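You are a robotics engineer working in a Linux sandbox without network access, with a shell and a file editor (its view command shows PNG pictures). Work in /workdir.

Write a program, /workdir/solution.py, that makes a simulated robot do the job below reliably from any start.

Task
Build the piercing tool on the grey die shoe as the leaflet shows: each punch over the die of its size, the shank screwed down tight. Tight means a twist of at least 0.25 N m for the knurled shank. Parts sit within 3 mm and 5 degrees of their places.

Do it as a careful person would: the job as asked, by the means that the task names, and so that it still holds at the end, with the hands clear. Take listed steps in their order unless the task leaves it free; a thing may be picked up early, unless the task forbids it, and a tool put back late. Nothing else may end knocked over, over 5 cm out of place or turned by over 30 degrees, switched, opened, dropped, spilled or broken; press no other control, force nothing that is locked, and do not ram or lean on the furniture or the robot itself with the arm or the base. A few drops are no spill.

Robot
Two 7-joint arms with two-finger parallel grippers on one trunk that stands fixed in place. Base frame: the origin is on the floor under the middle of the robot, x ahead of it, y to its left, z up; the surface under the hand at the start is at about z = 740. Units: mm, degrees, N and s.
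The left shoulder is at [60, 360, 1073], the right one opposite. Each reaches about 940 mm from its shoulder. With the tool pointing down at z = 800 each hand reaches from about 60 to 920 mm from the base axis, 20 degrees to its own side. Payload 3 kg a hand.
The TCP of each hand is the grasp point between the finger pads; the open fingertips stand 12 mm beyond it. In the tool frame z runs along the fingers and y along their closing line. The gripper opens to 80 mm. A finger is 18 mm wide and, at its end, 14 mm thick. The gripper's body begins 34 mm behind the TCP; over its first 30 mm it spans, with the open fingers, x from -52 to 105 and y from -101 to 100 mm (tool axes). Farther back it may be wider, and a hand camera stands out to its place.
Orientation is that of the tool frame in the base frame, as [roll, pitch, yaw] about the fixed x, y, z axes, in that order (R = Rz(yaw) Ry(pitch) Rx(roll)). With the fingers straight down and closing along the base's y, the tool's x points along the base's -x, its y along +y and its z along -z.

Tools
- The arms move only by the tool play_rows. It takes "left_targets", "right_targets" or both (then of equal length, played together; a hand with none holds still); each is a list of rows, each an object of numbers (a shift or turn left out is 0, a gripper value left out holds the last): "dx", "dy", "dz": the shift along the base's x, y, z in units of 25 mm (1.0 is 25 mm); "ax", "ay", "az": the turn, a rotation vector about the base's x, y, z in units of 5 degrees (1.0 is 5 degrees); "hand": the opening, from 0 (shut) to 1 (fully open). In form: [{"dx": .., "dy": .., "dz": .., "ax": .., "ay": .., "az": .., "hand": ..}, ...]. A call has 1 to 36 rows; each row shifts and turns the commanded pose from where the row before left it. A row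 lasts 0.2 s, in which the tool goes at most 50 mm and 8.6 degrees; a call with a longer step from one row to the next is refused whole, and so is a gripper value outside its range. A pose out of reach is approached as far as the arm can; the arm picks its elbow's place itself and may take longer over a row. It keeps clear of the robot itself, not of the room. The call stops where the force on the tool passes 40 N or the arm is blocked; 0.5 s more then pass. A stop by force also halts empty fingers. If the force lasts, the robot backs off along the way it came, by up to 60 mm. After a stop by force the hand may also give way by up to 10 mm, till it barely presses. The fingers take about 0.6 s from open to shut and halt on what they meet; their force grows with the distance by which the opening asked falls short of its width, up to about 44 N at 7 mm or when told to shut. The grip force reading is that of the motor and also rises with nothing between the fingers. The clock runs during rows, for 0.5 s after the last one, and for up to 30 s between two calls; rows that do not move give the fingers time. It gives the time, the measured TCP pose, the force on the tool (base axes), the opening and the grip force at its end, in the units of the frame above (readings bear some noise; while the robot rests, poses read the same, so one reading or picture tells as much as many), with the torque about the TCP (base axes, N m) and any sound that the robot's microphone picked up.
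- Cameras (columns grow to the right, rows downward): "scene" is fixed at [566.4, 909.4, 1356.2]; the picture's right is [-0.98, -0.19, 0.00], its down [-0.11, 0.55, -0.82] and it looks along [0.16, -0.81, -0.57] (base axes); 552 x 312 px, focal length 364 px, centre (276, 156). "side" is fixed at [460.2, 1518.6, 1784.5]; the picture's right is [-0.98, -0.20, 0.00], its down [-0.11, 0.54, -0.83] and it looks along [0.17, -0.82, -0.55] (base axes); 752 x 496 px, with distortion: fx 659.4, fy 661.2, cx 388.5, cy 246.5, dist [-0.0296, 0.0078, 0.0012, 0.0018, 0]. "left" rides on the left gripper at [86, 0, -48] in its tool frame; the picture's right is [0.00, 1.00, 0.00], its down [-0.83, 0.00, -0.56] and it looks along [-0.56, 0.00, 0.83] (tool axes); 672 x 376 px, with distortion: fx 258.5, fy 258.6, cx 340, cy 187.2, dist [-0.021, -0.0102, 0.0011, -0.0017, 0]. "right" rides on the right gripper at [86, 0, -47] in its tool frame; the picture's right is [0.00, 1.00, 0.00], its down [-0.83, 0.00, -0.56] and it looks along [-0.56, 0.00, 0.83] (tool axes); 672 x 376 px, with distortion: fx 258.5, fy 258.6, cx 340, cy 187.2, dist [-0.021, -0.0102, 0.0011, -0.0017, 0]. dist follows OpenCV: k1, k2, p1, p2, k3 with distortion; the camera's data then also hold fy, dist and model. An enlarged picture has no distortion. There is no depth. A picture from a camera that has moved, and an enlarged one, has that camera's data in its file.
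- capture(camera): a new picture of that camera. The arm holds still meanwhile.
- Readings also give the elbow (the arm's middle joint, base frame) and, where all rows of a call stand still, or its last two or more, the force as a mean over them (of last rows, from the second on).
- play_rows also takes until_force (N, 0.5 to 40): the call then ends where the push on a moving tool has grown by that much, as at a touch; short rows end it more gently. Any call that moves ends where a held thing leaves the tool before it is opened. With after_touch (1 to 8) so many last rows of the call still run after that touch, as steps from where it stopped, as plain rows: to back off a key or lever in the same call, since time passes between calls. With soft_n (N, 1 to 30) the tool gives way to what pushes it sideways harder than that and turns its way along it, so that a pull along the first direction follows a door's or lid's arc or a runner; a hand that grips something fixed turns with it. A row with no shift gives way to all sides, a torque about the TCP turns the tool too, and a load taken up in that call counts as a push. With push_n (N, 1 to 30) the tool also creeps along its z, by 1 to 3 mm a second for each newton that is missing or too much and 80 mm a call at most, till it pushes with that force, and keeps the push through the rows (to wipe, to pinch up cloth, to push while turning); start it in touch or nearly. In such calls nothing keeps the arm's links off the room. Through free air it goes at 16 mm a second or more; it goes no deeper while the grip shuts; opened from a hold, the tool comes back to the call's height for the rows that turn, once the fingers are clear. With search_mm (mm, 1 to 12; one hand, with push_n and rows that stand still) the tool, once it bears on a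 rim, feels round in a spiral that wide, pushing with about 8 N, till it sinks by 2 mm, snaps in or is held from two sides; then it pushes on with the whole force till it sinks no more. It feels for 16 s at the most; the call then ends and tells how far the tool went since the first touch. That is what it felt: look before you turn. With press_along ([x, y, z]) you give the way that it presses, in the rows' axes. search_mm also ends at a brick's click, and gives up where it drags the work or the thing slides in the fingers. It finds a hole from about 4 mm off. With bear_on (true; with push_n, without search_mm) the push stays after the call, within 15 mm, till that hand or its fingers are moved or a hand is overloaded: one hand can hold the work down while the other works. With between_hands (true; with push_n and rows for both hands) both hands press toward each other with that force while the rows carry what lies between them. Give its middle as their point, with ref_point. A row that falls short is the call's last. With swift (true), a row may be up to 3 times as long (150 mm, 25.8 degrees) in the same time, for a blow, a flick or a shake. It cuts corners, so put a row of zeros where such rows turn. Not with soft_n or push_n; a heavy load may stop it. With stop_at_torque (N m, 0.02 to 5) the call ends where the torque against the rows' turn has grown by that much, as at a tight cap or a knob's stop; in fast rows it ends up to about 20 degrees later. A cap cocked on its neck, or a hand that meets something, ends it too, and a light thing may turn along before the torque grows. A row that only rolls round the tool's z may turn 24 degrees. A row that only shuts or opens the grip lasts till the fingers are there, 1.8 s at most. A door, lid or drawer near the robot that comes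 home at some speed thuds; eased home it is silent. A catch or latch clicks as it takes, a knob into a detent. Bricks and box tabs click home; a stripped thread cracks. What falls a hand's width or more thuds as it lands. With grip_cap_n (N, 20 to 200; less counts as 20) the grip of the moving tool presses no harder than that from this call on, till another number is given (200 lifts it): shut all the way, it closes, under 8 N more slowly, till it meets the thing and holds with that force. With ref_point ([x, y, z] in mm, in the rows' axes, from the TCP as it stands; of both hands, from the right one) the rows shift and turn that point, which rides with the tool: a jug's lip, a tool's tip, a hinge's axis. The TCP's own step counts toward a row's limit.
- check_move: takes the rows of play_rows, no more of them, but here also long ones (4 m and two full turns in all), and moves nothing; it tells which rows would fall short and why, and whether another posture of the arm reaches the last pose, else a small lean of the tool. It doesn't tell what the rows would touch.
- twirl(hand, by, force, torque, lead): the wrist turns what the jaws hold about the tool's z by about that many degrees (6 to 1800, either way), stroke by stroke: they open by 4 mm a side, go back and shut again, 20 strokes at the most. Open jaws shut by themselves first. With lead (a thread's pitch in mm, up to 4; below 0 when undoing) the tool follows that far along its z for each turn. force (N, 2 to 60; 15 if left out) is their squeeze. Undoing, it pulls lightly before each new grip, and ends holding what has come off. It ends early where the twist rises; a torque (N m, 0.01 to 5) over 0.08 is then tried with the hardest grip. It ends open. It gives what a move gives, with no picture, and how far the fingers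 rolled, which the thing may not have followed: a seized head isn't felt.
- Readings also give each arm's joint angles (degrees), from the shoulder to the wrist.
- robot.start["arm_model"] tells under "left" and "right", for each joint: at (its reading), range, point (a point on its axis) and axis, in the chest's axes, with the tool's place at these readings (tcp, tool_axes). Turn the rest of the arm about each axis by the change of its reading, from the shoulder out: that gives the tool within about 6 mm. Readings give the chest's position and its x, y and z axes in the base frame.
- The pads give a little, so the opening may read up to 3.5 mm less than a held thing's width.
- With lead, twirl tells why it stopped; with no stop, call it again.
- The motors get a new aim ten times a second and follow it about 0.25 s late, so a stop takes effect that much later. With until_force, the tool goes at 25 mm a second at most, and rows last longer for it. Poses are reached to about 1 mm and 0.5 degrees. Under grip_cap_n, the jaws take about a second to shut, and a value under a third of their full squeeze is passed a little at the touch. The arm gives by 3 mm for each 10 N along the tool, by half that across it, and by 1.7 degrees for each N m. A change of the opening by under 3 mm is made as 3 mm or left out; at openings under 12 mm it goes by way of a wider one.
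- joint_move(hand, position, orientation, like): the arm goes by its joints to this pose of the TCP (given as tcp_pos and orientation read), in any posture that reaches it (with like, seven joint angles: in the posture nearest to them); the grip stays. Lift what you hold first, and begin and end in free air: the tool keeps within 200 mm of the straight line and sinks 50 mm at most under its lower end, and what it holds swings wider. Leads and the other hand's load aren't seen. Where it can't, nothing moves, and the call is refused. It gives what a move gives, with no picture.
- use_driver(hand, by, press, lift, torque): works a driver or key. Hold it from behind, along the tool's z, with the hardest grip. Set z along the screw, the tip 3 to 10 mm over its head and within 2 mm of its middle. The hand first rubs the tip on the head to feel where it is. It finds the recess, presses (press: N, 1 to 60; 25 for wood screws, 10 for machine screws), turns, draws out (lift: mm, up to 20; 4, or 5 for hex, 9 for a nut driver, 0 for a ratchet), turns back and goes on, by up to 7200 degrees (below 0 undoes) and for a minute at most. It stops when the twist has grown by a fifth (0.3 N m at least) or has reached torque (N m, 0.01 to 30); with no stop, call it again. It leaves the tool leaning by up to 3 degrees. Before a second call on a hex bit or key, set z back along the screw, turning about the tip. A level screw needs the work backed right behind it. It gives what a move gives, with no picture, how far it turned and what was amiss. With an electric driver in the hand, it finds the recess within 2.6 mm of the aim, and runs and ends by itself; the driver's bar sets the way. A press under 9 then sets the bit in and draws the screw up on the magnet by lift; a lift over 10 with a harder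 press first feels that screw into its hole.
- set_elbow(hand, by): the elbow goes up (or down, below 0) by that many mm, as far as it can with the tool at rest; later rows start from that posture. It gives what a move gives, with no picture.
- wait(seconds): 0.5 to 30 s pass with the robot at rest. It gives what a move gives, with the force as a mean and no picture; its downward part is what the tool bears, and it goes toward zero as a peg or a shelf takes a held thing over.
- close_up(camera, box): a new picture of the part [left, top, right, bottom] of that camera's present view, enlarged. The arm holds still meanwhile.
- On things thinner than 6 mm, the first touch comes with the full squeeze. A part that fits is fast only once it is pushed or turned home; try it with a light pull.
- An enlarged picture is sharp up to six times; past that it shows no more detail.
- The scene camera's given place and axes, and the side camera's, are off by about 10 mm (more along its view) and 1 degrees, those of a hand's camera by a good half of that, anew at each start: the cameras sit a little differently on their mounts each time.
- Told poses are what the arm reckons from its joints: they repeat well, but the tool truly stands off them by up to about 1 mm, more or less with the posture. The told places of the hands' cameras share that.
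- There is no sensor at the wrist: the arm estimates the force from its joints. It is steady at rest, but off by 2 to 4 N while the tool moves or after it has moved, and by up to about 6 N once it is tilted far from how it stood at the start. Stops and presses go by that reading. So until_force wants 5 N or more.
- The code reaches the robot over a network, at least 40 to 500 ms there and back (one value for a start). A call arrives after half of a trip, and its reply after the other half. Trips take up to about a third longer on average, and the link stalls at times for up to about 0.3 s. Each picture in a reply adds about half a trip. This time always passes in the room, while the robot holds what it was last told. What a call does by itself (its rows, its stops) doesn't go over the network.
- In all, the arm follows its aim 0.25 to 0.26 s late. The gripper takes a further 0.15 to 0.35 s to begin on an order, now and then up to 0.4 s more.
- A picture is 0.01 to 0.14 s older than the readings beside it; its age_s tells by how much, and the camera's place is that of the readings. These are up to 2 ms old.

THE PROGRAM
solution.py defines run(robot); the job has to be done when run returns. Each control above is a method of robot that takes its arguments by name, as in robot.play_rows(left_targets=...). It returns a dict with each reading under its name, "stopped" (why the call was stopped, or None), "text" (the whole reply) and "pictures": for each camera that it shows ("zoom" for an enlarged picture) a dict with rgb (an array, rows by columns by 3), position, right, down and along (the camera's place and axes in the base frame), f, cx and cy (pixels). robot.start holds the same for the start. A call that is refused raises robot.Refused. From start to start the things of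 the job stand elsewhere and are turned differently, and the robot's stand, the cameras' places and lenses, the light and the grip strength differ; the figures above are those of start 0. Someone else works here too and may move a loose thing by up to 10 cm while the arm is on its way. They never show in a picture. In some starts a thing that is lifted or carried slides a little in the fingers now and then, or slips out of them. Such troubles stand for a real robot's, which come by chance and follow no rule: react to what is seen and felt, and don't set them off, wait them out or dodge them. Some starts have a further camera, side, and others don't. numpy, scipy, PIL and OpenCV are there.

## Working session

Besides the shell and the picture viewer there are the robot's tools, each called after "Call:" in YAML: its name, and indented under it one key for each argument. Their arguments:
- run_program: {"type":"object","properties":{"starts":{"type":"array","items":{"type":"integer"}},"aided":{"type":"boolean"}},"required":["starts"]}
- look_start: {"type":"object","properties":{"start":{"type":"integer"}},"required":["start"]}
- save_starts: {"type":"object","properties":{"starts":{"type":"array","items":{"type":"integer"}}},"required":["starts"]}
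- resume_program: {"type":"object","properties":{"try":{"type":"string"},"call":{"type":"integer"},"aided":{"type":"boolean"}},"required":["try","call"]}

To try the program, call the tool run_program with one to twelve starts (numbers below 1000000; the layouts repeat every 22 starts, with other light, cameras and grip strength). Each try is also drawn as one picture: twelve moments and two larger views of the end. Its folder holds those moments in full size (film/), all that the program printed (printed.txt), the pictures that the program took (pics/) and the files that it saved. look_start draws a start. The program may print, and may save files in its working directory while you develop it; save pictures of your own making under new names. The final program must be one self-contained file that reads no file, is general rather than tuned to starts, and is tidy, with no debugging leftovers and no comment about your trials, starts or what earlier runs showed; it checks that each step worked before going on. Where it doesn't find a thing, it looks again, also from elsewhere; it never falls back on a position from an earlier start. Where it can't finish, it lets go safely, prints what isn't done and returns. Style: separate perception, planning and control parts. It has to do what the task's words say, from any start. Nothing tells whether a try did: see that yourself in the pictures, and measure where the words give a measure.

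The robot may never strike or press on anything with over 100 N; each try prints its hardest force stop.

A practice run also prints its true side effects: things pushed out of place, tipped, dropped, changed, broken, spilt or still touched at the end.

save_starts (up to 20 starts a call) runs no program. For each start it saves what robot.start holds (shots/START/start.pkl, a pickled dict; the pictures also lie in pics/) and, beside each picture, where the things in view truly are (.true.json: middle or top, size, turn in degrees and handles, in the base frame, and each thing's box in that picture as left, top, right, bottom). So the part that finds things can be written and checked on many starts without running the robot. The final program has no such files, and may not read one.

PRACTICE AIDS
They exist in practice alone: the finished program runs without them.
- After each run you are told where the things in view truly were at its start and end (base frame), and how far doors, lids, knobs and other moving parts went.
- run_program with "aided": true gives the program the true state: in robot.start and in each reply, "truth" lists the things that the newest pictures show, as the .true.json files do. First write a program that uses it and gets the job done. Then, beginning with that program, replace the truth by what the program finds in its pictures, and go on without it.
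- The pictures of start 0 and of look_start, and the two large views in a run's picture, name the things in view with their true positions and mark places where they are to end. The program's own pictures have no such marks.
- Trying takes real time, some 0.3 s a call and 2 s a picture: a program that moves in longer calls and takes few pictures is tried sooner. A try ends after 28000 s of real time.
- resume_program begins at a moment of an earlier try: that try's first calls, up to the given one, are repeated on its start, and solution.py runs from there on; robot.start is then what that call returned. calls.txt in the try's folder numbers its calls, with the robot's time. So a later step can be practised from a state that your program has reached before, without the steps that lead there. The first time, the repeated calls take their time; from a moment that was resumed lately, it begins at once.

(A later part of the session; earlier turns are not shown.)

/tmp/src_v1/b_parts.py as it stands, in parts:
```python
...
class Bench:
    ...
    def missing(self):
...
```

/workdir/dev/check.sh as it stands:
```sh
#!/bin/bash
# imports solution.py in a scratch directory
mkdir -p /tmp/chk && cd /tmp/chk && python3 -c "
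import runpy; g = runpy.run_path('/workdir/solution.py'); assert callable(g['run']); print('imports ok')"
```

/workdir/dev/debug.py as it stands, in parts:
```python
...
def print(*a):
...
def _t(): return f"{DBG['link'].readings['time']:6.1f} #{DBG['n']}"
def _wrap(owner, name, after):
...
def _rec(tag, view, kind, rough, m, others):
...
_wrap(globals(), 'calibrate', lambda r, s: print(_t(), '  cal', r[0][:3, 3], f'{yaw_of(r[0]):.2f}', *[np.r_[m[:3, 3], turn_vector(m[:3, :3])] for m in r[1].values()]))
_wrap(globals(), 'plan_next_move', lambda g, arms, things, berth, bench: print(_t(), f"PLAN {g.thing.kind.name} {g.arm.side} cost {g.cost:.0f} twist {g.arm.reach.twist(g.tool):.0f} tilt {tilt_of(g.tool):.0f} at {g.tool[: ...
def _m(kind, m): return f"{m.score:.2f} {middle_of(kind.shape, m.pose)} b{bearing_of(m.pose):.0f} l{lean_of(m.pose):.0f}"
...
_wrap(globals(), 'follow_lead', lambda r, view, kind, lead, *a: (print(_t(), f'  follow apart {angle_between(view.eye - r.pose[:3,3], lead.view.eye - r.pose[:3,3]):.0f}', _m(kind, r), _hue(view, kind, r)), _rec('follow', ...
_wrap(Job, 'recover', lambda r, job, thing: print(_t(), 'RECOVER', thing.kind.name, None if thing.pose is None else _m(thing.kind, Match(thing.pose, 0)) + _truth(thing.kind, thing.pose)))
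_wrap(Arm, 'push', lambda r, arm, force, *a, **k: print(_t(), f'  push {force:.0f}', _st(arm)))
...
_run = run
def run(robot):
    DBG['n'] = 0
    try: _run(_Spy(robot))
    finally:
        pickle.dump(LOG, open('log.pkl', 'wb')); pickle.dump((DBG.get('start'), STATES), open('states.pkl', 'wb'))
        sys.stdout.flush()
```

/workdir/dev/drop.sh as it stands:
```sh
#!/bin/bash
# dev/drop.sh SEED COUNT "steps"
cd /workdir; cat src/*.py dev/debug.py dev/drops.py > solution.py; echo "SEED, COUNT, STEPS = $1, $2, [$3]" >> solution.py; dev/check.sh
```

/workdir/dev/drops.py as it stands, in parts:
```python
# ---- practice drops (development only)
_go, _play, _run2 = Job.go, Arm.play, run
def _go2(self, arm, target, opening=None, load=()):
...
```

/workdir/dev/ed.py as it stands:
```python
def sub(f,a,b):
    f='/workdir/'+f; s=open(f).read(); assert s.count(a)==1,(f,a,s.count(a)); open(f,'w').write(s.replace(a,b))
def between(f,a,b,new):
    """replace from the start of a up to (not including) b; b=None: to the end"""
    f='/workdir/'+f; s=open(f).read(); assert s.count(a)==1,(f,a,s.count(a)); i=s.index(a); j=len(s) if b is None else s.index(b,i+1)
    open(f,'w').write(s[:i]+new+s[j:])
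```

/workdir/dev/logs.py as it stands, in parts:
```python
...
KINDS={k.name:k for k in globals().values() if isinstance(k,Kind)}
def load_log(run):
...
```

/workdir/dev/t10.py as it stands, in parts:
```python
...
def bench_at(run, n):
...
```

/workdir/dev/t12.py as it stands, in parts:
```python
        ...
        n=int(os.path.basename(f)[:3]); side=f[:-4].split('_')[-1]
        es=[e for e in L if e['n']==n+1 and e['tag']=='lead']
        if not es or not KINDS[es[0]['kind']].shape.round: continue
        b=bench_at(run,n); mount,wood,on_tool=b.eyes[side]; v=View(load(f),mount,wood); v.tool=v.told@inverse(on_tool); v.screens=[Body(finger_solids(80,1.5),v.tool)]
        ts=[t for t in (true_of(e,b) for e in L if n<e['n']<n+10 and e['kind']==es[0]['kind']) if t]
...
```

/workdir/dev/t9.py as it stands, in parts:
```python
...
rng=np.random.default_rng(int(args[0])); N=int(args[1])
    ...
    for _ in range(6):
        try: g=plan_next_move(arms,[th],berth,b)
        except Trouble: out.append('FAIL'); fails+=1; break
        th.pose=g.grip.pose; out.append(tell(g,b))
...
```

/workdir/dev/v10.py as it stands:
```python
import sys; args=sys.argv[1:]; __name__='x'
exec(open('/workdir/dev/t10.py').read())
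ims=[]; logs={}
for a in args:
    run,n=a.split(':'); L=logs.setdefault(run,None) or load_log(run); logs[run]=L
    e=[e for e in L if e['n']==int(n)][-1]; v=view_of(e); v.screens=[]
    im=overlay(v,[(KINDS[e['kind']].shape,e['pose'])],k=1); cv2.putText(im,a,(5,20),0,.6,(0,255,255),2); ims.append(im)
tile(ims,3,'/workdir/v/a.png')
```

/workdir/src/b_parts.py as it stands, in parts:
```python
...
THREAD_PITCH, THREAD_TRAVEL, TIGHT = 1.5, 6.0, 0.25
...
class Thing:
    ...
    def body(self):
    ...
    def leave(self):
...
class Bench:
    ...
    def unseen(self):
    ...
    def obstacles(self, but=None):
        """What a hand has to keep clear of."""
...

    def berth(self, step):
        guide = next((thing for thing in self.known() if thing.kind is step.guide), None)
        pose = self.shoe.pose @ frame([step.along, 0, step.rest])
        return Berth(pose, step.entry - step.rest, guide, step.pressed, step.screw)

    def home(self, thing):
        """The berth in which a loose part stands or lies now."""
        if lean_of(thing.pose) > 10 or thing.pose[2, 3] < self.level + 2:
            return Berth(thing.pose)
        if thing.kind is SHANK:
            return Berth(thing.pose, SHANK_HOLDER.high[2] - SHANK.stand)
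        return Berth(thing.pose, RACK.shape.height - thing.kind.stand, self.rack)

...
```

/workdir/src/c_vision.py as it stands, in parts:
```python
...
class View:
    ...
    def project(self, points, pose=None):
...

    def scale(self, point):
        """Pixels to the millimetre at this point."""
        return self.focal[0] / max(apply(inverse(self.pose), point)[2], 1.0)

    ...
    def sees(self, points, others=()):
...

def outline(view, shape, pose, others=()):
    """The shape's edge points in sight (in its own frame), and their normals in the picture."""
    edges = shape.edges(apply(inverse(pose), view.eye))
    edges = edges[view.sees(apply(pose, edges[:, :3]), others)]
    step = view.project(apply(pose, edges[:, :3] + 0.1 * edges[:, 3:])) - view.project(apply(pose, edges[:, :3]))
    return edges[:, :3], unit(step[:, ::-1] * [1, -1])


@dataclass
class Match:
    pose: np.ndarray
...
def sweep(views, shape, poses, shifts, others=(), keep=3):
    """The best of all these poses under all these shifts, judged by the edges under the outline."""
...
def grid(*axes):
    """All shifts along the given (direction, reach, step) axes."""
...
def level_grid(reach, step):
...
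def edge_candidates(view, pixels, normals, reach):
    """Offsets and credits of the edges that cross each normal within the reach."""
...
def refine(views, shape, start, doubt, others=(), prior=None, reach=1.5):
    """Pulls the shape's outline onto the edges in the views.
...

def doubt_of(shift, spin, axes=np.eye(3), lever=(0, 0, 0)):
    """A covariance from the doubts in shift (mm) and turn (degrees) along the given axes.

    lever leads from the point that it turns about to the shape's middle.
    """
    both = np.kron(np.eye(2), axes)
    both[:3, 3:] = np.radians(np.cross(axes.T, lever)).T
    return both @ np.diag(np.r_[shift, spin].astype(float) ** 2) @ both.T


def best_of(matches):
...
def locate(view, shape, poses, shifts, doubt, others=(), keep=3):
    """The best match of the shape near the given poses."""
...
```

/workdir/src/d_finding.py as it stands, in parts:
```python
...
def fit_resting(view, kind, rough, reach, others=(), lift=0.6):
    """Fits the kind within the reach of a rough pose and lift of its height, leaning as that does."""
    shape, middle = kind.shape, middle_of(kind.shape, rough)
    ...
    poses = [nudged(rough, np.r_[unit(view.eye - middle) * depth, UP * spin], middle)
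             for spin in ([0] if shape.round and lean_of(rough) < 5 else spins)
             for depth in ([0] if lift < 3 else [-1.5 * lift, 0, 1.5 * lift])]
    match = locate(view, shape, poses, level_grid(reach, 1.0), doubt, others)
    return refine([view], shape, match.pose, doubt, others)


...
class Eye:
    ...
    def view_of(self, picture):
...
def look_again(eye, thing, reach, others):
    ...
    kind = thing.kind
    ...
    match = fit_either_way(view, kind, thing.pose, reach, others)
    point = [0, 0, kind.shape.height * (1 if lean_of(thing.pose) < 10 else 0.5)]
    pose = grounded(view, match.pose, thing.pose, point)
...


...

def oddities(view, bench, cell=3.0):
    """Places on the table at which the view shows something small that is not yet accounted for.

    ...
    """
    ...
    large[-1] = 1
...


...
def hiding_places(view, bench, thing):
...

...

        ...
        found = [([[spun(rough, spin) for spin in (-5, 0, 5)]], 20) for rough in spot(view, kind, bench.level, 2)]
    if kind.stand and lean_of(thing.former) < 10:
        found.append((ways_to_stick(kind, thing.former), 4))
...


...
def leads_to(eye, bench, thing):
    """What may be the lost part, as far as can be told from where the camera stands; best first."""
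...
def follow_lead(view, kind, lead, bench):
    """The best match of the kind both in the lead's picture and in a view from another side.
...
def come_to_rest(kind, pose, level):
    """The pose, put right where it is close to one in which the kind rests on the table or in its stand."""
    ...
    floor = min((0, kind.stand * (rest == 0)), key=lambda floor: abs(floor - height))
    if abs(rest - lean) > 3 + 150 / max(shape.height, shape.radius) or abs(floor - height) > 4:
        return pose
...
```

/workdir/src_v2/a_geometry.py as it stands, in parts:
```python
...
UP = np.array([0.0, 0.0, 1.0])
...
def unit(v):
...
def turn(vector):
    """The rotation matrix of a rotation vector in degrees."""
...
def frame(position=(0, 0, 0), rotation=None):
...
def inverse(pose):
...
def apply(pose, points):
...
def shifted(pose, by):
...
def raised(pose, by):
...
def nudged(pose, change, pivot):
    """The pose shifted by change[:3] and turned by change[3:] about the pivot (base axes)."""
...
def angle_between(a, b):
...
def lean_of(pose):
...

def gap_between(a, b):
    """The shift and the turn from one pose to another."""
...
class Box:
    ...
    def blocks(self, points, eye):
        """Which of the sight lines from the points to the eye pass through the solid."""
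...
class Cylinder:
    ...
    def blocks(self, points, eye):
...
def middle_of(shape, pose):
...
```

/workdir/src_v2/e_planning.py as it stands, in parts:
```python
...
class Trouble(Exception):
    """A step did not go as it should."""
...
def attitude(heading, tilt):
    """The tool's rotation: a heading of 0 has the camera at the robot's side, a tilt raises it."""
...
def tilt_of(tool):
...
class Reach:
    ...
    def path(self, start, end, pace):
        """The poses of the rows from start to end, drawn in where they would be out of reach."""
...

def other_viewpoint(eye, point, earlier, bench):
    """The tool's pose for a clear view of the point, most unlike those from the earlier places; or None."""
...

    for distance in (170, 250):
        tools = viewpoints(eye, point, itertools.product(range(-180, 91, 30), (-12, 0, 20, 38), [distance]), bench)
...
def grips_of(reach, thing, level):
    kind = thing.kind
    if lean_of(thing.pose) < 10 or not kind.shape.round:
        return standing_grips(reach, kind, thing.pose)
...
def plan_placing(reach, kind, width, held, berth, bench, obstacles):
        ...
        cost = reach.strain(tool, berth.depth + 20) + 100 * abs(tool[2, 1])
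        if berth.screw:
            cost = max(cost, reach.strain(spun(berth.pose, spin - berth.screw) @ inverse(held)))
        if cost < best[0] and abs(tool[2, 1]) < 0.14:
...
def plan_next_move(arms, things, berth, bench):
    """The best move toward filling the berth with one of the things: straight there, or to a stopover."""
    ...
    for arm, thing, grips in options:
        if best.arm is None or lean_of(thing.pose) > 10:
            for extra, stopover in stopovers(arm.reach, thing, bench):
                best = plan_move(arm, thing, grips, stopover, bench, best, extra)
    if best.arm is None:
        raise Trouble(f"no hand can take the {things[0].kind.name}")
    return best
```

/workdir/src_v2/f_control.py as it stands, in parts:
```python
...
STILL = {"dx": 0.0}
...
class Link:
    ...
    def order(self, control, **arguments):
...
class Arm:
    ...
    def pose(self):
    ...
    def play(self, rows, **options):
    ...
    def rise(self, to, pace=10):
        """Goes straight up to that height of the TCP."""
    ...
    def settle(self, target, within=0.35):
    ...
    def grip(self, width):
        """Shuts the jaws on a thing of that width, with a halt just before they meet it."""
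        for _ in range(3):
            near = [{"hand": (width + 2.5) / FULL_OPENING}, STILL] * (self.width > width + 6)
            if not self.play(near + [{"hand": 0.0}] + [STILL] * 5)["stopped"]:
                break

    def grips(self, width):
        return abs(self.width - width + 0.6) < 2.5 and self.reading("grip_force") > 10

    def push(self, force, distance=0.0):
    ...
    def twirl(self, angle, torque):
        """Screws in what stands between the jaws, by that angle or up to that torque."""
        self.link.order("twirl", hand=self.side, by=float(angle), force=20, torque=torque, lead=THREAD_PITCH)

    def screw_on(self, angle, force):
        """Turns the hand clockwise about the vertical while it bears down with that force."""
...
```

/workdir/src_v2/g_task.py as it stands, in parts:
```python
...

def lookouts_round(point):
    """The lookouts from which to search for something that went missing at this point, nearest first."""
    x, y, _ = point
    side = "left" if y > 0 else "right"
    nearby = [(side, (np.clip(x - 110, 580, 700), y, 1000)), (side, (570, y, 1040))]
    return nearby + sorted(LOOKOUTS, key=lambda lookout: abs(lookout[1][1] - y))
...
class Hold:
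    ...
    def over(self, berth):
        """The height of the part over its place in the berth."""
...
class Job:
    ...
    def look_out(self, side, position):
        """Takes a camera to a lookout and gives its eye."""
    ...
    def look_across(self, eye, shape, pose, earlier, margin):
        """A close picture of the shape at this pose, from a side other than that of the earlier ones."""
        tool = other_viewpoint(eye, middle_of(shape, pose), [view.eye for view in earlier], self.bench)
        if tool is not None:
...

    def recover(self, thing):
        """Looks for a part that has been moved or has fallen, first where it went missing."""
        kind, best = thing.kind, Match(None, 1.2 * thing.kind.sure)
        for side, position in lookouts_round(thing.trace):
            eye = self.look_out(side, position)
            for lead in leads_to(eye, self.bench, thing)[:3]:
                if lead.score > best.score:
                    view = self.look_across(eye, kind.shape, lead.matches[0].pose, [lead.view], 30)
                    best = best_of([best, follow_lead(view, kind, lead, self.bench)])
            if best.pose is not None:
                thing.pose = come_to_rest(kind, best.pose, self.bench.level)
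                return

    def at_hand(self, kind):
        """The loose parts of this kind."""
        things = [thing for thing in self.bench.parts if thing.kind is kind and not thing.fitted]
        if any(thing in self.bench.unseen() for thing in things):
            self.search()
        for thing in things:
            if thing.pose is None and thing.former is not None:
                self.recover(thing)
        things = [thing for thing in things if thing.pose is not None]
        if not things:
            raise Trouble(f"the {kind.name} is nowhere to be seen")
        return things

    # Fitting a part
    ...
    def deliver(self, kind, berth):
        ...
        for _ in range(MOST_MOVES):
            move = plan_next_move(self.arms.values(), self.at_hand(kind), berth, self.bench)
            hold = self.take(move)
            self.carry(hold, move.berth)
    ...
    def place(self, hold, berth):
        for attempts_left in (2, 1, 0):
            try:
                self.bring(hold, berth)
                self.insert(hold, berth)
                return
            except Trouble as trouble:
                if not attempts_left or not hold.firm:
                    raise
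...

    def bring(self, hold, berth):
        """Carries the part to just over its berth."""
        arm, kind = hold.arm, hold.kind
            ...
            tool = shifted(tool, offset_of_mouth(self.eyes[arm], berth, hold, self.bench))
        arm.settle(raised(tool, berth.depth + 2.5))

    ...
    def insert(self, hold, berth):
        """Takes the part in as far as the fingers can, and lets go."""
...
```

```bash
cd /workdir && python3 - <<'E'
exec(open('/workdir/dev/ed.py').read())
sub('dev/t12.py',"es=[e for e in L if e['n']==n+1 and e['tag']=='lead']","es=[e for e in L if e['tag']=='lead' and int(os.path.basename(e['file'])[:3])==n+1]")
sub('dev/t12.py',"        b=bench_at(run,n);","        n=es[0]['n']-1; b=bench_at(run,n);")
E
python3 dev/t12.py 033_start{0,2,3,4,5,6,7}
```

```text
t0 134 l [679. 146.] button [714.0, 113.0, 748.0] [(716, 113)]
t0 202 l [680.  78.] pillar [775.0, -17.0, 748.0] [(778, -18)]
t0 211 l [571.  78.] pillar [775.0, -17.0, 748.0] [(540, 76), (778, -17), (818, 298), (833, 351)]
t2 137 l [680. 147.] button [702.0, -32.0, 748.0] [(704, -36)]
t2 211 l [680.  81.] pillar [820.0, -110.0, 790.0] [(772, 347), (840, 359), (906, -185)]
t2 230 l [701. 237.] pillar [820.0, -110.0, 790.0] [(893, -236)]
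t2 238 l [571. 237.] pillar [820.0, -110.0, 790.0] [(543, 515), (543, 624), (747, 416), (835, 369), (867, -153), (919, -214)]
t2 253 l [640. 281.] pillar [820.0, -110.0, 790.0] [(747, 404), (836, 369), (903, -237)]
t3 132 l [610.  54.] button [721.0, 54.0, 748.0] [(546, -286), (546, -126), (546, 80), (546, 372), (726, 54), (809, 418), (845, 305)]
t3 206 l [679.  80.] pillar [732.0, -135.0, 748.0] [(740, -137), (811, 416)]
t3 237 r [ 648. -414.] pillar [711.0, -400.0, 748.0] [(549, -157), (714, -400), (763, 42)]
t3 256 l [681.  49.] pillar [711.0, -400.0, 748.0] [(811, 415)]
t3 262 l [570.  50.] pillar [711.0, -400.0, 748.0] [(543, -241), (715, -405), (807, 419), (844, 307)]
t3 272 l [700.  99.] pillar [711.0, -400.0, 748.0] [(813, 415)]
t3 282 r [ 641. -151.] pillar [711.0, -400.0, 748.0] [(549, -457), (715, -403), (700, 261), (845, 302)]
t3 415 l [699. 316.] spring [853.0, 351.0, 755.0] [(859, 351)]
t4 181 l [682. 181.] pillar [820.0, -60.0, 790.0] [(907, -150)]
t4 206 l [699. 101.] pillar [820.0, -60.0, 790.0] [(903, -123)]
t4 238 r [699. -60.] pillar [813.0, -20.0, 748.0] [(762, 248), (817, -19), (834, 288), (846, 411)]
t4 251 r [569. -60.] pillar [813.0, -20.0, 748.0] [(543, -284), (543, 334), (641, 343), (735, 305), (812, -30), (831, 291), (843, 414)]
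t4 264 r [ 641. -150.] pillar [813.0, -20.0, 748.0] [(735, 310), (762, 248), (813, -17), (795, -84), (834, 287), (846, 412)]
t4 282 l [700. 101.] pillar [813.0, -20.0, 748.0] [(817, -20)]
t5 105 l [680. 116.] button [628.0, -2.0, 748.0] [(629, -4)]
t5 318 l [681. 115.]  punch [750.0, -153.0, 747.0] [(753, -148)]
t5 341 l [570. 116.]  punch [750.0, -153.0, 747.0] [(755, -148)]
t6 195 l [678.  80.] pillar [817.0, -122.0, 800.0] [(827, 436), (895, -203)]
t6 209 l [569.  79.] pillar [817.0, -122.0, 800.0] [(543, 372), (543, 426), (738, 316), (824, 439), (825, 259), (904, -182)]
t6 225 l [698.  99.] pillar [817.0, -122.0, 800.0] [(830, 434), (893, -217)]
t6 239 l [639. 280.] pillar [817.0, -122.0, 800.0] [(549, 32), (898, -254)]
t7 244 l [681. 180.] spring [974.0, 352.0, 754.0] []
```

```bash
cd /workdir && cat > dev/t13.py <<'E'
import sys,time; args=sys.argv[1:]; __name__='x'
exec(open('/workdir/dev/t10.py').read())
for run in args:
    for e in load_log(run):
        if e['tag']!='held': continue
        kind=KINDS[e['kind']]; v=view_of(e); shape=kind.shape; pose=e['rough']; held=inverse(v.tool)@pose
        if tilt_of(v.tool)>-20: continue
        t=min((t for t in e['truth'] if all(k in t['name'] for k in kind.name.split()[-3:])),key=lambda t:np.linalg.norm(middle_of(shape,pose)-t['centre']))
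        across=v.tool[:3,1]; axes=np.stack([np.cross(across,UP),across,UP],1); lever=middle_of(shape,pose)-v.tool[:3,3]
        print(run[-2:],e['n'],'true tilt',t['tilt'],'old',f"{e['score']:.2f} l{lean_of(e['pose']):.1f}",axes.T@(middle_of(shape,e['pose'])-t['centre']))
        for sw in(-6,-3,0,3,6):
            p=v.tool@frame(rotation=turn([0,sw,0]))@held
            m=refine([v],shape,p,doubt_of([.3,.5,2.5],[.4,3,.3],axes,lever),prior=pose)
            print('     ',sw,f"{m.score:.2f} l{lean_of(m.pose):.1f}",axes.T@(middle_of(shape,m.pose)-t['centre']),'tip',axes.T@(m.pose[:3,3]-e['pose'][:3,3]))
E
python3 dev/t13.py 033_start{0,3,4}
```

```text
t0 234 true tilt 0 old 0.50 l0.9 [-0.37 -0.59  1.22]
      -6 0.50 l1.2 [-0.47 -0.59  1.32] tip [-0.36 -0.    0.1 ]
      -3 0.49 l1.2 [-0.46 -0.59  1.31] tip [-0.35 -0.01  0.1 ]
      0 0.49 l1.2 [-0.46 -0.59  1.32] tip [-0.35 -0.01  0.1 ]
      3 0.50 l1.2 [-0.47 -0.59  1.32] tip [-0.36 -0.01  0.11]
      6 0.41 l0.8 [-0.23 -0.55 -1.25] tip [ 0.18  0.03 -2.47]
t3 301 true tilt 175 old 0.50 l0.5 [1.   1.33 2.39]
      -6 0.51 l2.4 [2.67 1.26 2.74] tip [ 3.76 -0.26  0.39]
      -3 0.51 l2.4 [2.68 1.26 2.75] tip [ 3.79 -0.26  0.4 ]
      0 0.50 l0.8 [0.82 1.34 2.39] tip [-0.47  0.04  0.01]
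      3 0.50 l0.8 [0.84 1.33 2.38] tip [-0.43  0.04 -0.  ]
      6 0.50 l0.6 [1.56 1.31 2.62] tip [ 1.19 -0.1   0.24]
t3 308 true tilt 174 old 0.49 l0.1 [0.03 2.14 3.1 ]
      -6 0.52 l1.7 [1.21 2.11 3.46] tip [ 2.65 -0.21  0.39]
      -3 0.49 l0.2 [-0.04  2.16  3.18] tip [-0.17 -0.02  0.08]
      0 0.49 l0.2 [-0.03  2.16  3.17] tip [-0.15 -0.02  0.08]
      3 0.47 l1.8 [ 1.31  2.1  -0.76] tip [ 2.82 -0.17 -3.84]
      6 0.47 l1.9 [ 1.34  2.1  -0.79] tip [ 2.88 -0.17 -3.86]
t3 318 true tilt 174 old 0.51 l0.7 [0.47 0.89 3.45]
      -6 0.52 l1.8 [1.01 0.86 3.44] tip [ 1.42 -0.09  0.01]
      -3 0.52 l1.8 [1.02 0.86 3.45] tip [ 1.43 -0.08  0.02]
      0 0.51 l1.4 [0.78 0.86 3.35] tip [ 0.84 -0.02 -0.09]
      3 0.43 l1.8 [ 1.12  0.89 -0.72] tip [ 1.56 -0.05 -4.15]
      6 0.43 l1.8 [ 1.1   0.89 -0.71] tip [ 1.52 -0.06 -4.14]
t3 347 true tilt 177 old 0.51 l0.4 [2.28 1.14 3.09]
      -6 0.47 l0.7 [2.19 1.19 5.08] tip [-0.37 -0.    1.99]
      -3 0.51 l0.8 [2.05 1.16 3.13] tip [-0.61  0.04  0.05]
      0 0.51 l0.8 [2.07 1.16 3.13] tip [-0.58  0.05  0.05]
      3 0.51 l0.8 [2.07 1.16 3.13] tip [-0.57  0.05  0.05]
      6 0.51 l0.8 [2.07 1.16 3.13] tip [-0.58  0.04  0.05]
t4 326 true tilt 0 old 0.42 l0.2 [-0.46  0.55 -1.47]
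      -6 0.42 l0.7 [-0.    0.56 -1.28] tip [0.99 0.04 0.2 ]
      -3 0.43 l0.7 [ 0.05  0.57 -1.29] tip [1.1  0.05 0.19]
      0 0.42 l0.3 [-0.32  0.55 -1.5 ] tip [ 0.35  0.01 -0.03]
      3 0.42 l0.2 [-0.47  0.54 -1.61] tip [ 0.05  0.   -0.14]
      6 0.43 l0.7 [ 0.02  0.57 -1.29] tip [1.04 0.04 0.18]
```

```bash
cd /workdir && python3 dev/v10.py 033_start3:301 033_start3:302 033_start3:347 033_start4:326 033_start4:342 033_start3:234
```

```text
(no output)
```

View /workdir/v/a.png

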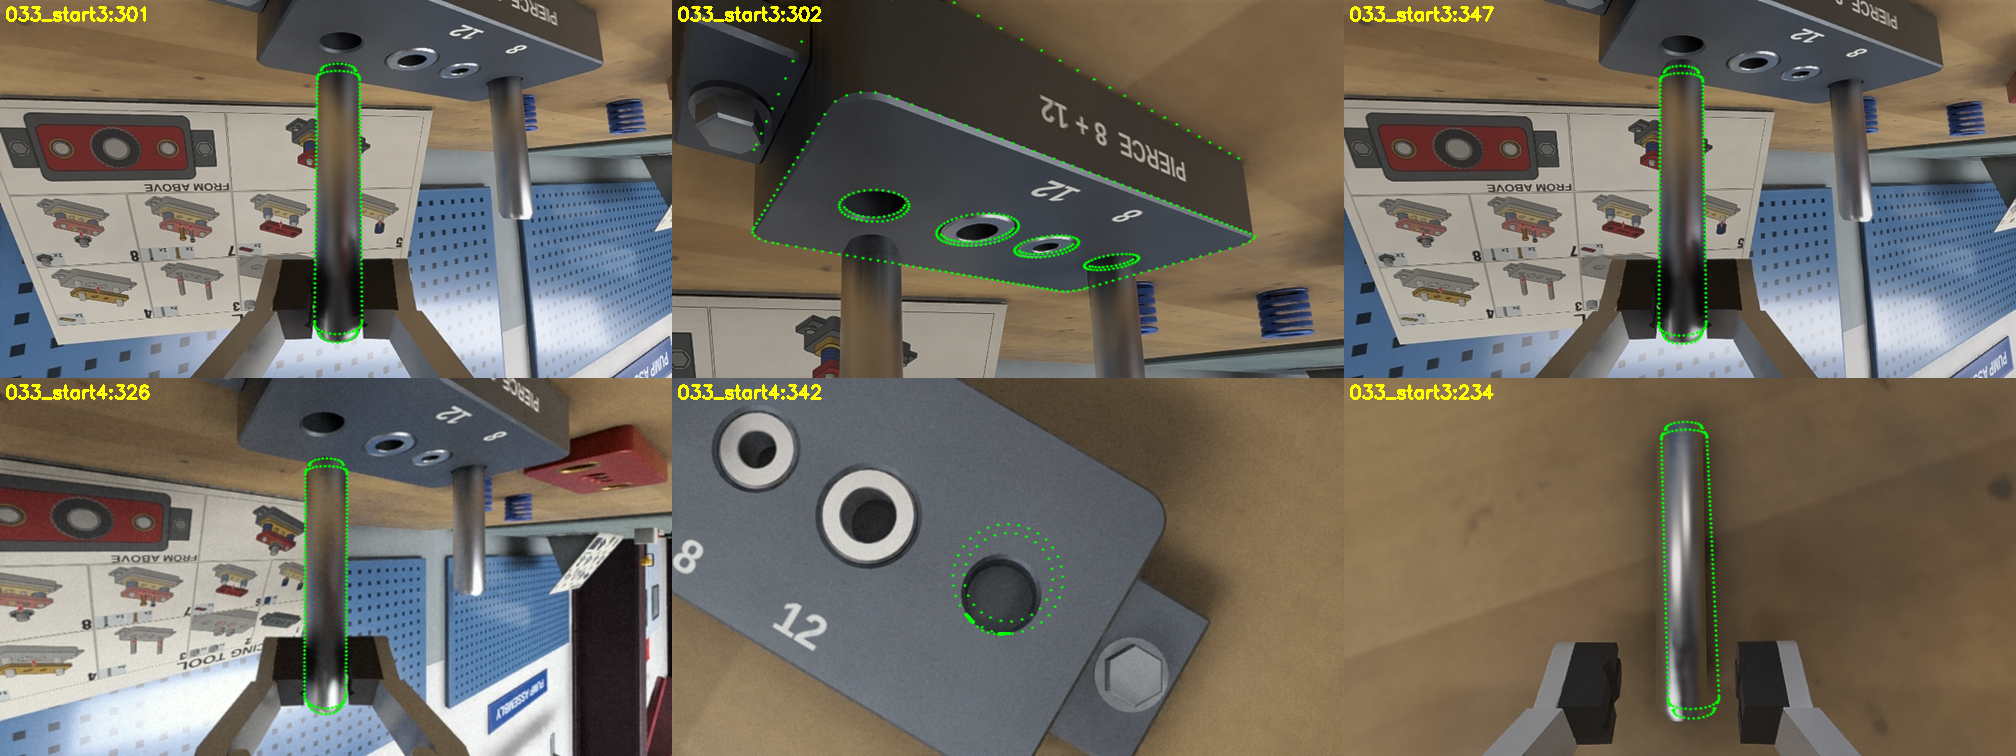

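```bash
cd /workdir && python3 - <<'E'
exec(open('/workdir/dev/ed.py').read())
V='src/c_vision.py'; D='src/d_finding.py'; P='src/e_planning.py'; C='src/f_control.py'; G='src/g_task.py'; B='src/b_parts.py'
between(V,'''def outline(view''','''@dataclass
class Match''','''def traced(view, pose, edges):
    """The pixels of edge points, their normals in the picture and the shares of their length that show."""
    points = apply(pose, edges[:, :3])
    pixels = view.project(points)
    steps = (view.project(apply(pose, edges[:, :3] + 0.1 * edges[:, 3:])) - pixels) / 0.1
    return pixels, unit(steps[:, ::-1] * [1, -1]), np.linalg.norm(steps, axis=1) / view.scale(points)


def outline(view, shape, pose, others=()):
    """The shape's edge points in sight (in its own frame), and their normals in the picture.

    Of edges that are seen nearly end on, only a few points are kept.
    """
    edges = shape.edges(apply(inverse(pose), view.eye))
    edges = edges[view.sees(apply(pose, edges[:, :3]), others)]
    _, normals, lengths = traced(view, pose, edges)
    kept = np.diff(np.cumsum(np.minimum(2.2 * lengths, 1)) // 1, prepend=0) > 0
    return edges[kept, :3], normals[kept]


''')
sub(V,'''    def scale(self, point):
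        """Pixels to the millimetre at this point."""
        return self.focal[0] / max(apply(inverse(self.pose), point)[2], 1.0)''','''    def scale(self, points):
        """Pixels to the millimetre at these points."""
        return self.focal[0] / np.maximum(apply(inverse(self.pose), points)[..., 2], 1.0)''')
between(V,'''    edges = shape.edges(apply(inverse(pose), view.eye))
    pixels = view.project(apply(pose, edges[:, :3]))''','''def doubt_of(''','''    pixels, normals, lengths = traced(view, pose, shape.edges(apply(inverse(pose), view.eye)))
    offsets, credits = edge_candidates(view, pixels, normals, 2.5)
    usual = 0.8 * len(shape.edges(np.array([200.0, 0, 200])))
    return (credits * np.exp(-0.5 * offsets ** 2)).max(1) @ lengths / usual


''')
sub(D,'''    match = locate(view, shape, poses, level_grid(reach, 1.0), doubt, others)''','''    match = locate(view, shape, poses, level_grid(reach, 1.0), doubt, others, keep=3 if stands(rough) else 12)''')
sub(D,'''[0] if shape.round and lean_of(rough) < 5 else spins''','''[0] if shape.round and stands(rough) else spins''')
sub(D,'''(1 if lean_of(thing.pose) < 10 else 0.5)''','''(1 if stands(thing.pose) else 0.5)''')
sub(D,'''    if kind.stand and lean_of(thing.former) < 10:''','''    if kind.stand and bench.in_hole(thing.former):''')
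sub(D,'''abs(floor - height) > 4''','''abs(floor - height) > 6''')
sub(D,'''def oddities(''','''def find_in_hole(views, kind, pose, others):
    """Fits a part that is in the hole of this pose, but maybe not all the way down; None if it is not."""
    shifts = grid(((1, 0, 0), 3, 1.5), ((0, 1, 0), 3, 1.5), (UP, 36, 1.5)) + 33 * UP
    doubt = doubt_of([1.5, 1.5, 3], [1.5, 1.5, 1.5])
    match = best_of([refine(views, kind.shape, rough.pose, doubt, others)
                     for rough in sweep(views, kind.shape, [pose], shifts, others, keep=5)])
    scores = [refine([view], kind.shape, match.pose, doubt, others).score for view in views]
    return match.pose if min(scores) > 0.8 * kind.sure and np.mean(scores) > kind.sure else None


def oddities(''')
sub('src/a_geometry.py','''def gap_between(''','''def stands(pose):
    return lean_of(pose) < 10


def gap_between(''')
sub(B,'''        if lean_of(thing.pose) > 10 or thing.pose[2, 3] < self.level + 2:''','''        if not self.in_hole(thing.pose) or not thing.kind.stand:''')
sub(B,'''    def berth(self''','''    def in_hole(self, pose):
        """Whether a part at this pose is held upright in a hole or on a pillar."""
        return stands(pose) and pose[2, 3] > self.level + 2

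    def berth(self''')
sub(P,'''if lean_of(thing.pose) < 10 or not kind.shape.round''','''if stands(thing.pose) or not kind.shape.round''')
sub(P,'''best.arm is None or lean_of(thing.pose) > 10''','''best.arm is None or not stands(thing.pose)''')
between(P,'''def other_viewpoint(''','''    for distance in (170, 250)''','''def other_viewpoint(eye, shape, pose, earlier, bench):
    """The tool's pose for a clear, slanting view of a shape, unlike those from the earlier places; or None."""
    point, axis = middle_of(shape, pose), pose[:3, 2]
    points = apply(pose, shape.hull[::8])
    screens = [body for body in bench.obstacles() if body.pose is not pose]

    def worth(tool):
        place = apply(tool @ eye.on_tool, [0, 0, 0])
        ray, rays = place - point, [other - point for other in earlier]
        hidden = np.any([body.blocks(points, place) for body in screens], 0).mean()
        apart = min([angle_between(ray, other) for other in rays] + [50])
        around = min([angle_between(np.cross(axis, ray), np.cross(axis, other)) for other in rays] + [40])
        slant = min(angle_between(ray, axis), angle_between(ray, -axis), 30)
        return apart + 0.5 * around + 2 * slant - 60 * hidden - 0.3 * angle_between(ray, UP)

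''')
sub(G,'''other_viewpoint(eye, middle_of(shape, pose), [view.eye''','''other_viewpoint(eye, shape, pose, [view.eye''')
sub(C,'''STILL] * (self.width > width + 6)''','''STILL] if self.width > width + 6 else []''')
between(C,'''        self.link.order("twirl"''','''    def screw_on''','''        for _ in range(3):
            reply = self.link.order("twirl", hand=self.side, by=float(angle), force=20, torque=torque,
                                    lead=THREAD_PITCH)
            angle -= reply["fingers rolled"]
            if reply["stopped"] or angle < 20:
                break

''')
between(G,'''    def recover(self''','''    def at_hand''','''    def recover(self, thing):
        """Looks for a part that has been moved or has fallen, first where it went missing."""
        pose = self.look_in_hole(thing) if self.bench.in_hole(thing.former) else None
        for side, position in lookouts_round(thing.trace):
            if pose is None:
                pose = self.look_about(self.look_out(side, position), thing)
        if pose is not None:
            thing.pose = come_to_rest(thing.kind, pose, self.bench.level)

    def look_in_hole(self, thing):
        eye, views = self.eyes[self.arms[side_of(thing.former[:3, 3])]], []
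        while len(views) < 2:
            views.append(self.look_across(eye, thing.kind.shape, raised(thing.former, 20), views, 30))
        return find_in_hole(views, thing.kind, thing.former, self.bench.screens())

    def look_about(self, eye, thing):
        """The pose of a lost part that shows from where the camera stands and from another side, or None."""
        kind, best = thing.kind, Match(None, 0.8 * thing.kind.sure)
        for lead in leads_to(eye, self.bench, thing)[:3]:
            if lead.score > 1.15 * best.score:
                view = self.look_across(eye, kind.shape, lead.matches[0].pose, [lead.view], 30)
                if np.linalg.norm(view.eye - lead.view.eye) > 50:
                    best = best_of([best, follow_lead(view, kind, lead, self.bench)])
        return best.pose

''')
sub(G,'''def lookouts_round(point):''','''def side_of(point):
    return "left" if point[1] > 0 else "right"


def lookouts_round(point):''')
sub(G,'''    side = "left" if y > 0 else "right"
    nearby = [(side, (np.clip(x - 110, 580, 700), y, 1000)), (side, (570, y, 1040))]''','''    nearby = [(side_of(point), place) for place in ((np.clip(x - 110, 580, 700), y, 1000), (570, y, 1040))]''')
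sub(G,'''        for attempts_left in (2, 1, 0):
            try:
                self.bring(hold, berth)
                self.insert(hold, berth)
                return
            except Trouble as trouble:
                if not attempts_left or not hold.firm:''','''        """Puts the part in the berth. One that was lifted lying may have sagged in the jaws unseen."""
        for attempts_left, sag in ((2, 0), (1, 3.5), (0, -3.5)):
            try:
                self.bring(hold, berth, 0 if stands(hold.home.pose) else sag)
                self.insert(hold, berth)
                return
            except Trouble as trouble:
                if not attempts_left or not hold.firm:''')
sub(G,'''    def bring(self, hold, berth):
        """Carries the part to just over its berth."""''','''    def bring(self, hold, berth, sag):
        """Carries the part to just over its berth, allowing for a foot that has sagged by that much."""''')
sub(G,'''        arm.settle(raised(tool, berth.depth + 2.5))''','''        arm.settle(shifted(tool, (berth.depth + 2.5) * UP + sag * np.cross(UP, tool[:3, 1])))''')
sub(G,'''        if berth.screw:
            arm.screw_on''','''        if berth.depth > 5 and not berth.pressed and hold.over(berth) > 0.4 * berth.depth:
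            raise Trouble(f"the {kind.name} is stuck on its way in")
        if berth.screw:
            arm.screw_on''')
sub(G,'''            move = plan_next_move(self.arms.values(), self.at_hand(kind), berth, self.bench)
''','''            things = self.at_hand(kind)
            move = plan_next_move(self.arms.values(), things, berth, self.bench)
            if move.arm is None:
                things[0].leave()
                raise Trouble(f"no hand can take the {kind.name}")
''')
sub(P,'''    if best.arm is None:
        raise Trouble(f"no hand can take the {things[0].kind.name}")
''','')
sub('dev/debug.py',"lambda g, arms, things, berth, bench: print(","lambda g, arms, things, berth, bench: g.arm and print(")
sub('dev/debug.py',"_wrap(Job, 'recover'","_wrap(globals(), 'find_in_hole', lambda r, views, kind, pose, others: (print(_t(), '  in hole', None if r is None else r[:3, 3] - pose[:3, 3]), [_rec('hole', v, kind, pose, refine([v], kind.shape, pose if r is None else r, doubt_of([1.5, 1.5, 3], [1.5] * 3), others), others) for v in views]))\n_wrap(Job, 'recover'")
sub('dev/t9.py',"""        try: g=plan_next_move(arms,[th],berth,b)
        except Trouble: out.append('FAIL'); fails+=1; break""","""        g=plan_next_move(arms,[th],berth,b)
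        if g.arm is None: out.append('FAIL'); fails+=1; break""")
between('dev/drops.py','_go, _play, _run2','def run(robot)','''_carry, _play, _run2 = Job.carry, Arm.play, run
def _carry2(self, hold, berth):
    step = 12 - len(self.to_do)
    if step in DBG['drops']:
        DBG['drops'].remove(step); rng = DBG['rng']; arm = hold.arm
        arm.rise(arm.height + rng.uniform(18, 36), pace=7)
        arm.move(nudged(arm.pose, np.r_[rng.normal(0, 3, 2), 0, rng.normal(0, 3 if hold.kind.stand else 14 if hold.kind.shape.round else 2, 3)], arm.pose[:3, 3]))
        d = rng.normal(0, 0.45, 2) - [0.2, 0]
        arm.play([{'hand': (arm.width + 8) / 80, 'dx': float(d[0]), 'dy': float(d[1]), 'dz': 0.05}] * 3 + [{'dz': 1.0}] * 2 + [STILL] * 3)
        print('PRACTICE DROP', self.to_do[0]); hold.thing.trace = arm.pose[:3, 3]
        raise Trouble('dropped')
    _carry(self, hold, berth)
Job.carry = _carry2
''')
E
grep -n "lean_of" src/*.py | cut -c1-140; python3 -c "
exec(open('/workdir/dev/lib.py').read())
T=frame([0,0,0],attitude(30,-48)); print(np.cross(UP,T[:3,1]), T[:3,0])"; python3 dev/t9.py 1 14 2 3 8 9 10 5 2>&1 | cut -c1-200
```

```text
src/a_geometry.py:89:def lean_of(pose):
src/a_geometry.py:94:    return lean_of(pose) < 10
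src/d_finding.py:376:    if kind.reversible and lean_of(pose) > 100:
src/d_finding.py:378:    middle, lean, height = middle_of(shape, pose), lean_of(pose), span_of(shape, pose)[0] - level
src/e_planning.py:192:    shape, lean, body = kind.shape, lean_of(pose), Body(kind.shape.solids, pose)
src/e_planning.py:301:    lean, points = lean_of(pose), apply(pose, kind.shape.hull)
[-0.87 -0.5   0.  ] [-0.58 -0.33 -0.74]
guide pillar [861. -40.] b-62 l90: FAIL 0s
guide pillar [878. -15.] b-14 l90: FAIL 1s
guide pillar [830.  35.] b-136 l90: FAIL 0s
guide pillar [ 776. -110.] b101 l90: r181 t28>28 -80>-165 w16+6 [756,-414 l90] r33 t44>-46 -165>-4 w16+14 2s
guide pillar [779. -78.] b83 l90: FAIL 1s
guide pillar [850.  29.] b-87 l90: FAIL 0s
guide pillar [857. -86.] b-91 l90: FAIL 0s
== guide pillar 6 of 14
guide pillar [ 750. -102.] b10 l90: r101 t0>0 11>15 w16+14 [714,-465 l90] r22 t44>-46 -165>1 w16+14 2s
guide pillar [902. -19.] b-143 l90: FAIL 0s
guide pillar [ 904. -154.] b-81 l90: FAIL 0s
guide pillar [748. -28.] b-126 l90: l64 t35>-55 -94>11 w16+14 1s
guide pillar [850. -30.] b153 l90: FAIL 1s
guide pillar [ 885. -110.] b144 l90: FAIL 1s
guide pillar [ 779. -127.] b98 l90: FAIL 1s
guide pillar [ 779. -118.] b102 l90: FAIL 2s
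== guide pillar 6 of 14
large punch [ 761. -232.] b100 l88: r101 t0>0 -89>-166 w12+14 [744,-410 l88] r31 t44>-44 -165>-17 w17+14 1s
large punch [ 772. -184.] b-121 l88: FAIL 1s
large punch [ 865. -243.] b-132 l88: r122 t20>0 -129>-75 w66+14 [702,-460 l88] r31 t44>-44 -165>-17 w17+14 1s
large punch [ 765. -189.] b154 l88: r118 t12>2 40>14 w12+14 [743,-410 l98] r31 t44>-44 -165>-17 w17+14 2s
large punch [ 888. -210.] b36 l88: FAIL 0s
== large punch 2 of 14
small punch [ 877. -166.] b-25 l88: r135 t20>-0 -141>14 w8+10 [699,-459 l107] r39 t44>-44 -165>-16 w13+14 1s
small punch [ 767. -153.] b-75 l88: r107 t0>0 -179>-76 w66+14 [742,-460 l88] r38 t44>-44 -165>-15 w13+14 1s
small punch [758. -62.] b31 l88: r101 t0>-0 -8>-166 w8+14 [702,-460 l88] r38 t44>-44 -165>-15 w13+14 2s
small punch [ 772. -214.] b-102 l88: r106 t0>0 -69>15 w13+6 [744,-410 l88] r38 t44>-44 -165>-15 w13+14 1s
small punch [ 863. -134.] b-113 l88: FAIL 1s
small punch [889. -57.] b-98 l88: FAIL 0s
small punch [ 904. -106.] b-76 l88: FAIL 0s
small punch [ 867. -118.] b-46 l88: FAIL 0s
== small punch 4 of 14
shank [ 748. -100.] b-77 l116: r113 t0>0 -82>15 w48+14 [677,-450 l116] r97 t44>-11 -165>-165 w48+14 [676,-450 l61] r29 t0>-41 -165>-36 w25+14 1s
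shank [718. -95.] b-48 l180: r143 t44>0 -170>-165 w48+10 [668,-447 l136] r97 t44>-11 -166>-165 w48+14 [676,-450 l61] r29 t0>-41 -165>-36 w25+14 3s
shank [ 702. -269.] b-96 l116: r111 t0>-0 -75>15 w48+14 [718,-402 l116] r97 t44>-11 -165>-165 w48+14 [717,-402 l61] r28 t0>-41 -165>-36 w25+14 1s
shank [ 704. -319.] b13 l116: r112 t0>-0 -9>-165 w48+14 [718,-402 l116] r97 t44>-11 -165>-165 w48+14 [717,-402 l61] r29 t0>-41 -165>-36 w25+14 1s
shank [ 784. -181.] b14 l180: FAIL 2s
== shank 1 of 14
die spring [846. 281.] b-24 l90: l101 t0>0 -19>15 w28+14 [705,492 l90] l79 t44>-16 -165>-165 w28+14 [693,486 l30] l9 t0>-0 0>1 w28+14 2s
die spring [824. 284.] b-81 l90: l108 t0>-4 15>-75 w32+14 [665,493 l90] l79 t44>-16 -165>-165 w28+14 [653,486 l30] l9 t0>-0 0>1 w28+14 2s
die spring [768. 373.] b130 l90: l106 t0>-0 -141>-75 w32+14 [665,493 l90] l79 t44>-16 -165>-165 w28+14 [653,486 l30] l9 t0>-0 0>1 w28+14 2s
die spring [829. 236.] b155 l90: l120 t0>4 -106>-75 w32+10 [665,493 l90] l79 t44>-16 -165>-165 w28+14 [653,486 l30] l9 t0>-0 0>1 w28+14 2s
== die spring 0 of 14
```

```bash
cd /workdir && dev/drop.sh 2 3 "0,2,3,4,5,6,7,8,9,10"
```

```text
imports ok
```

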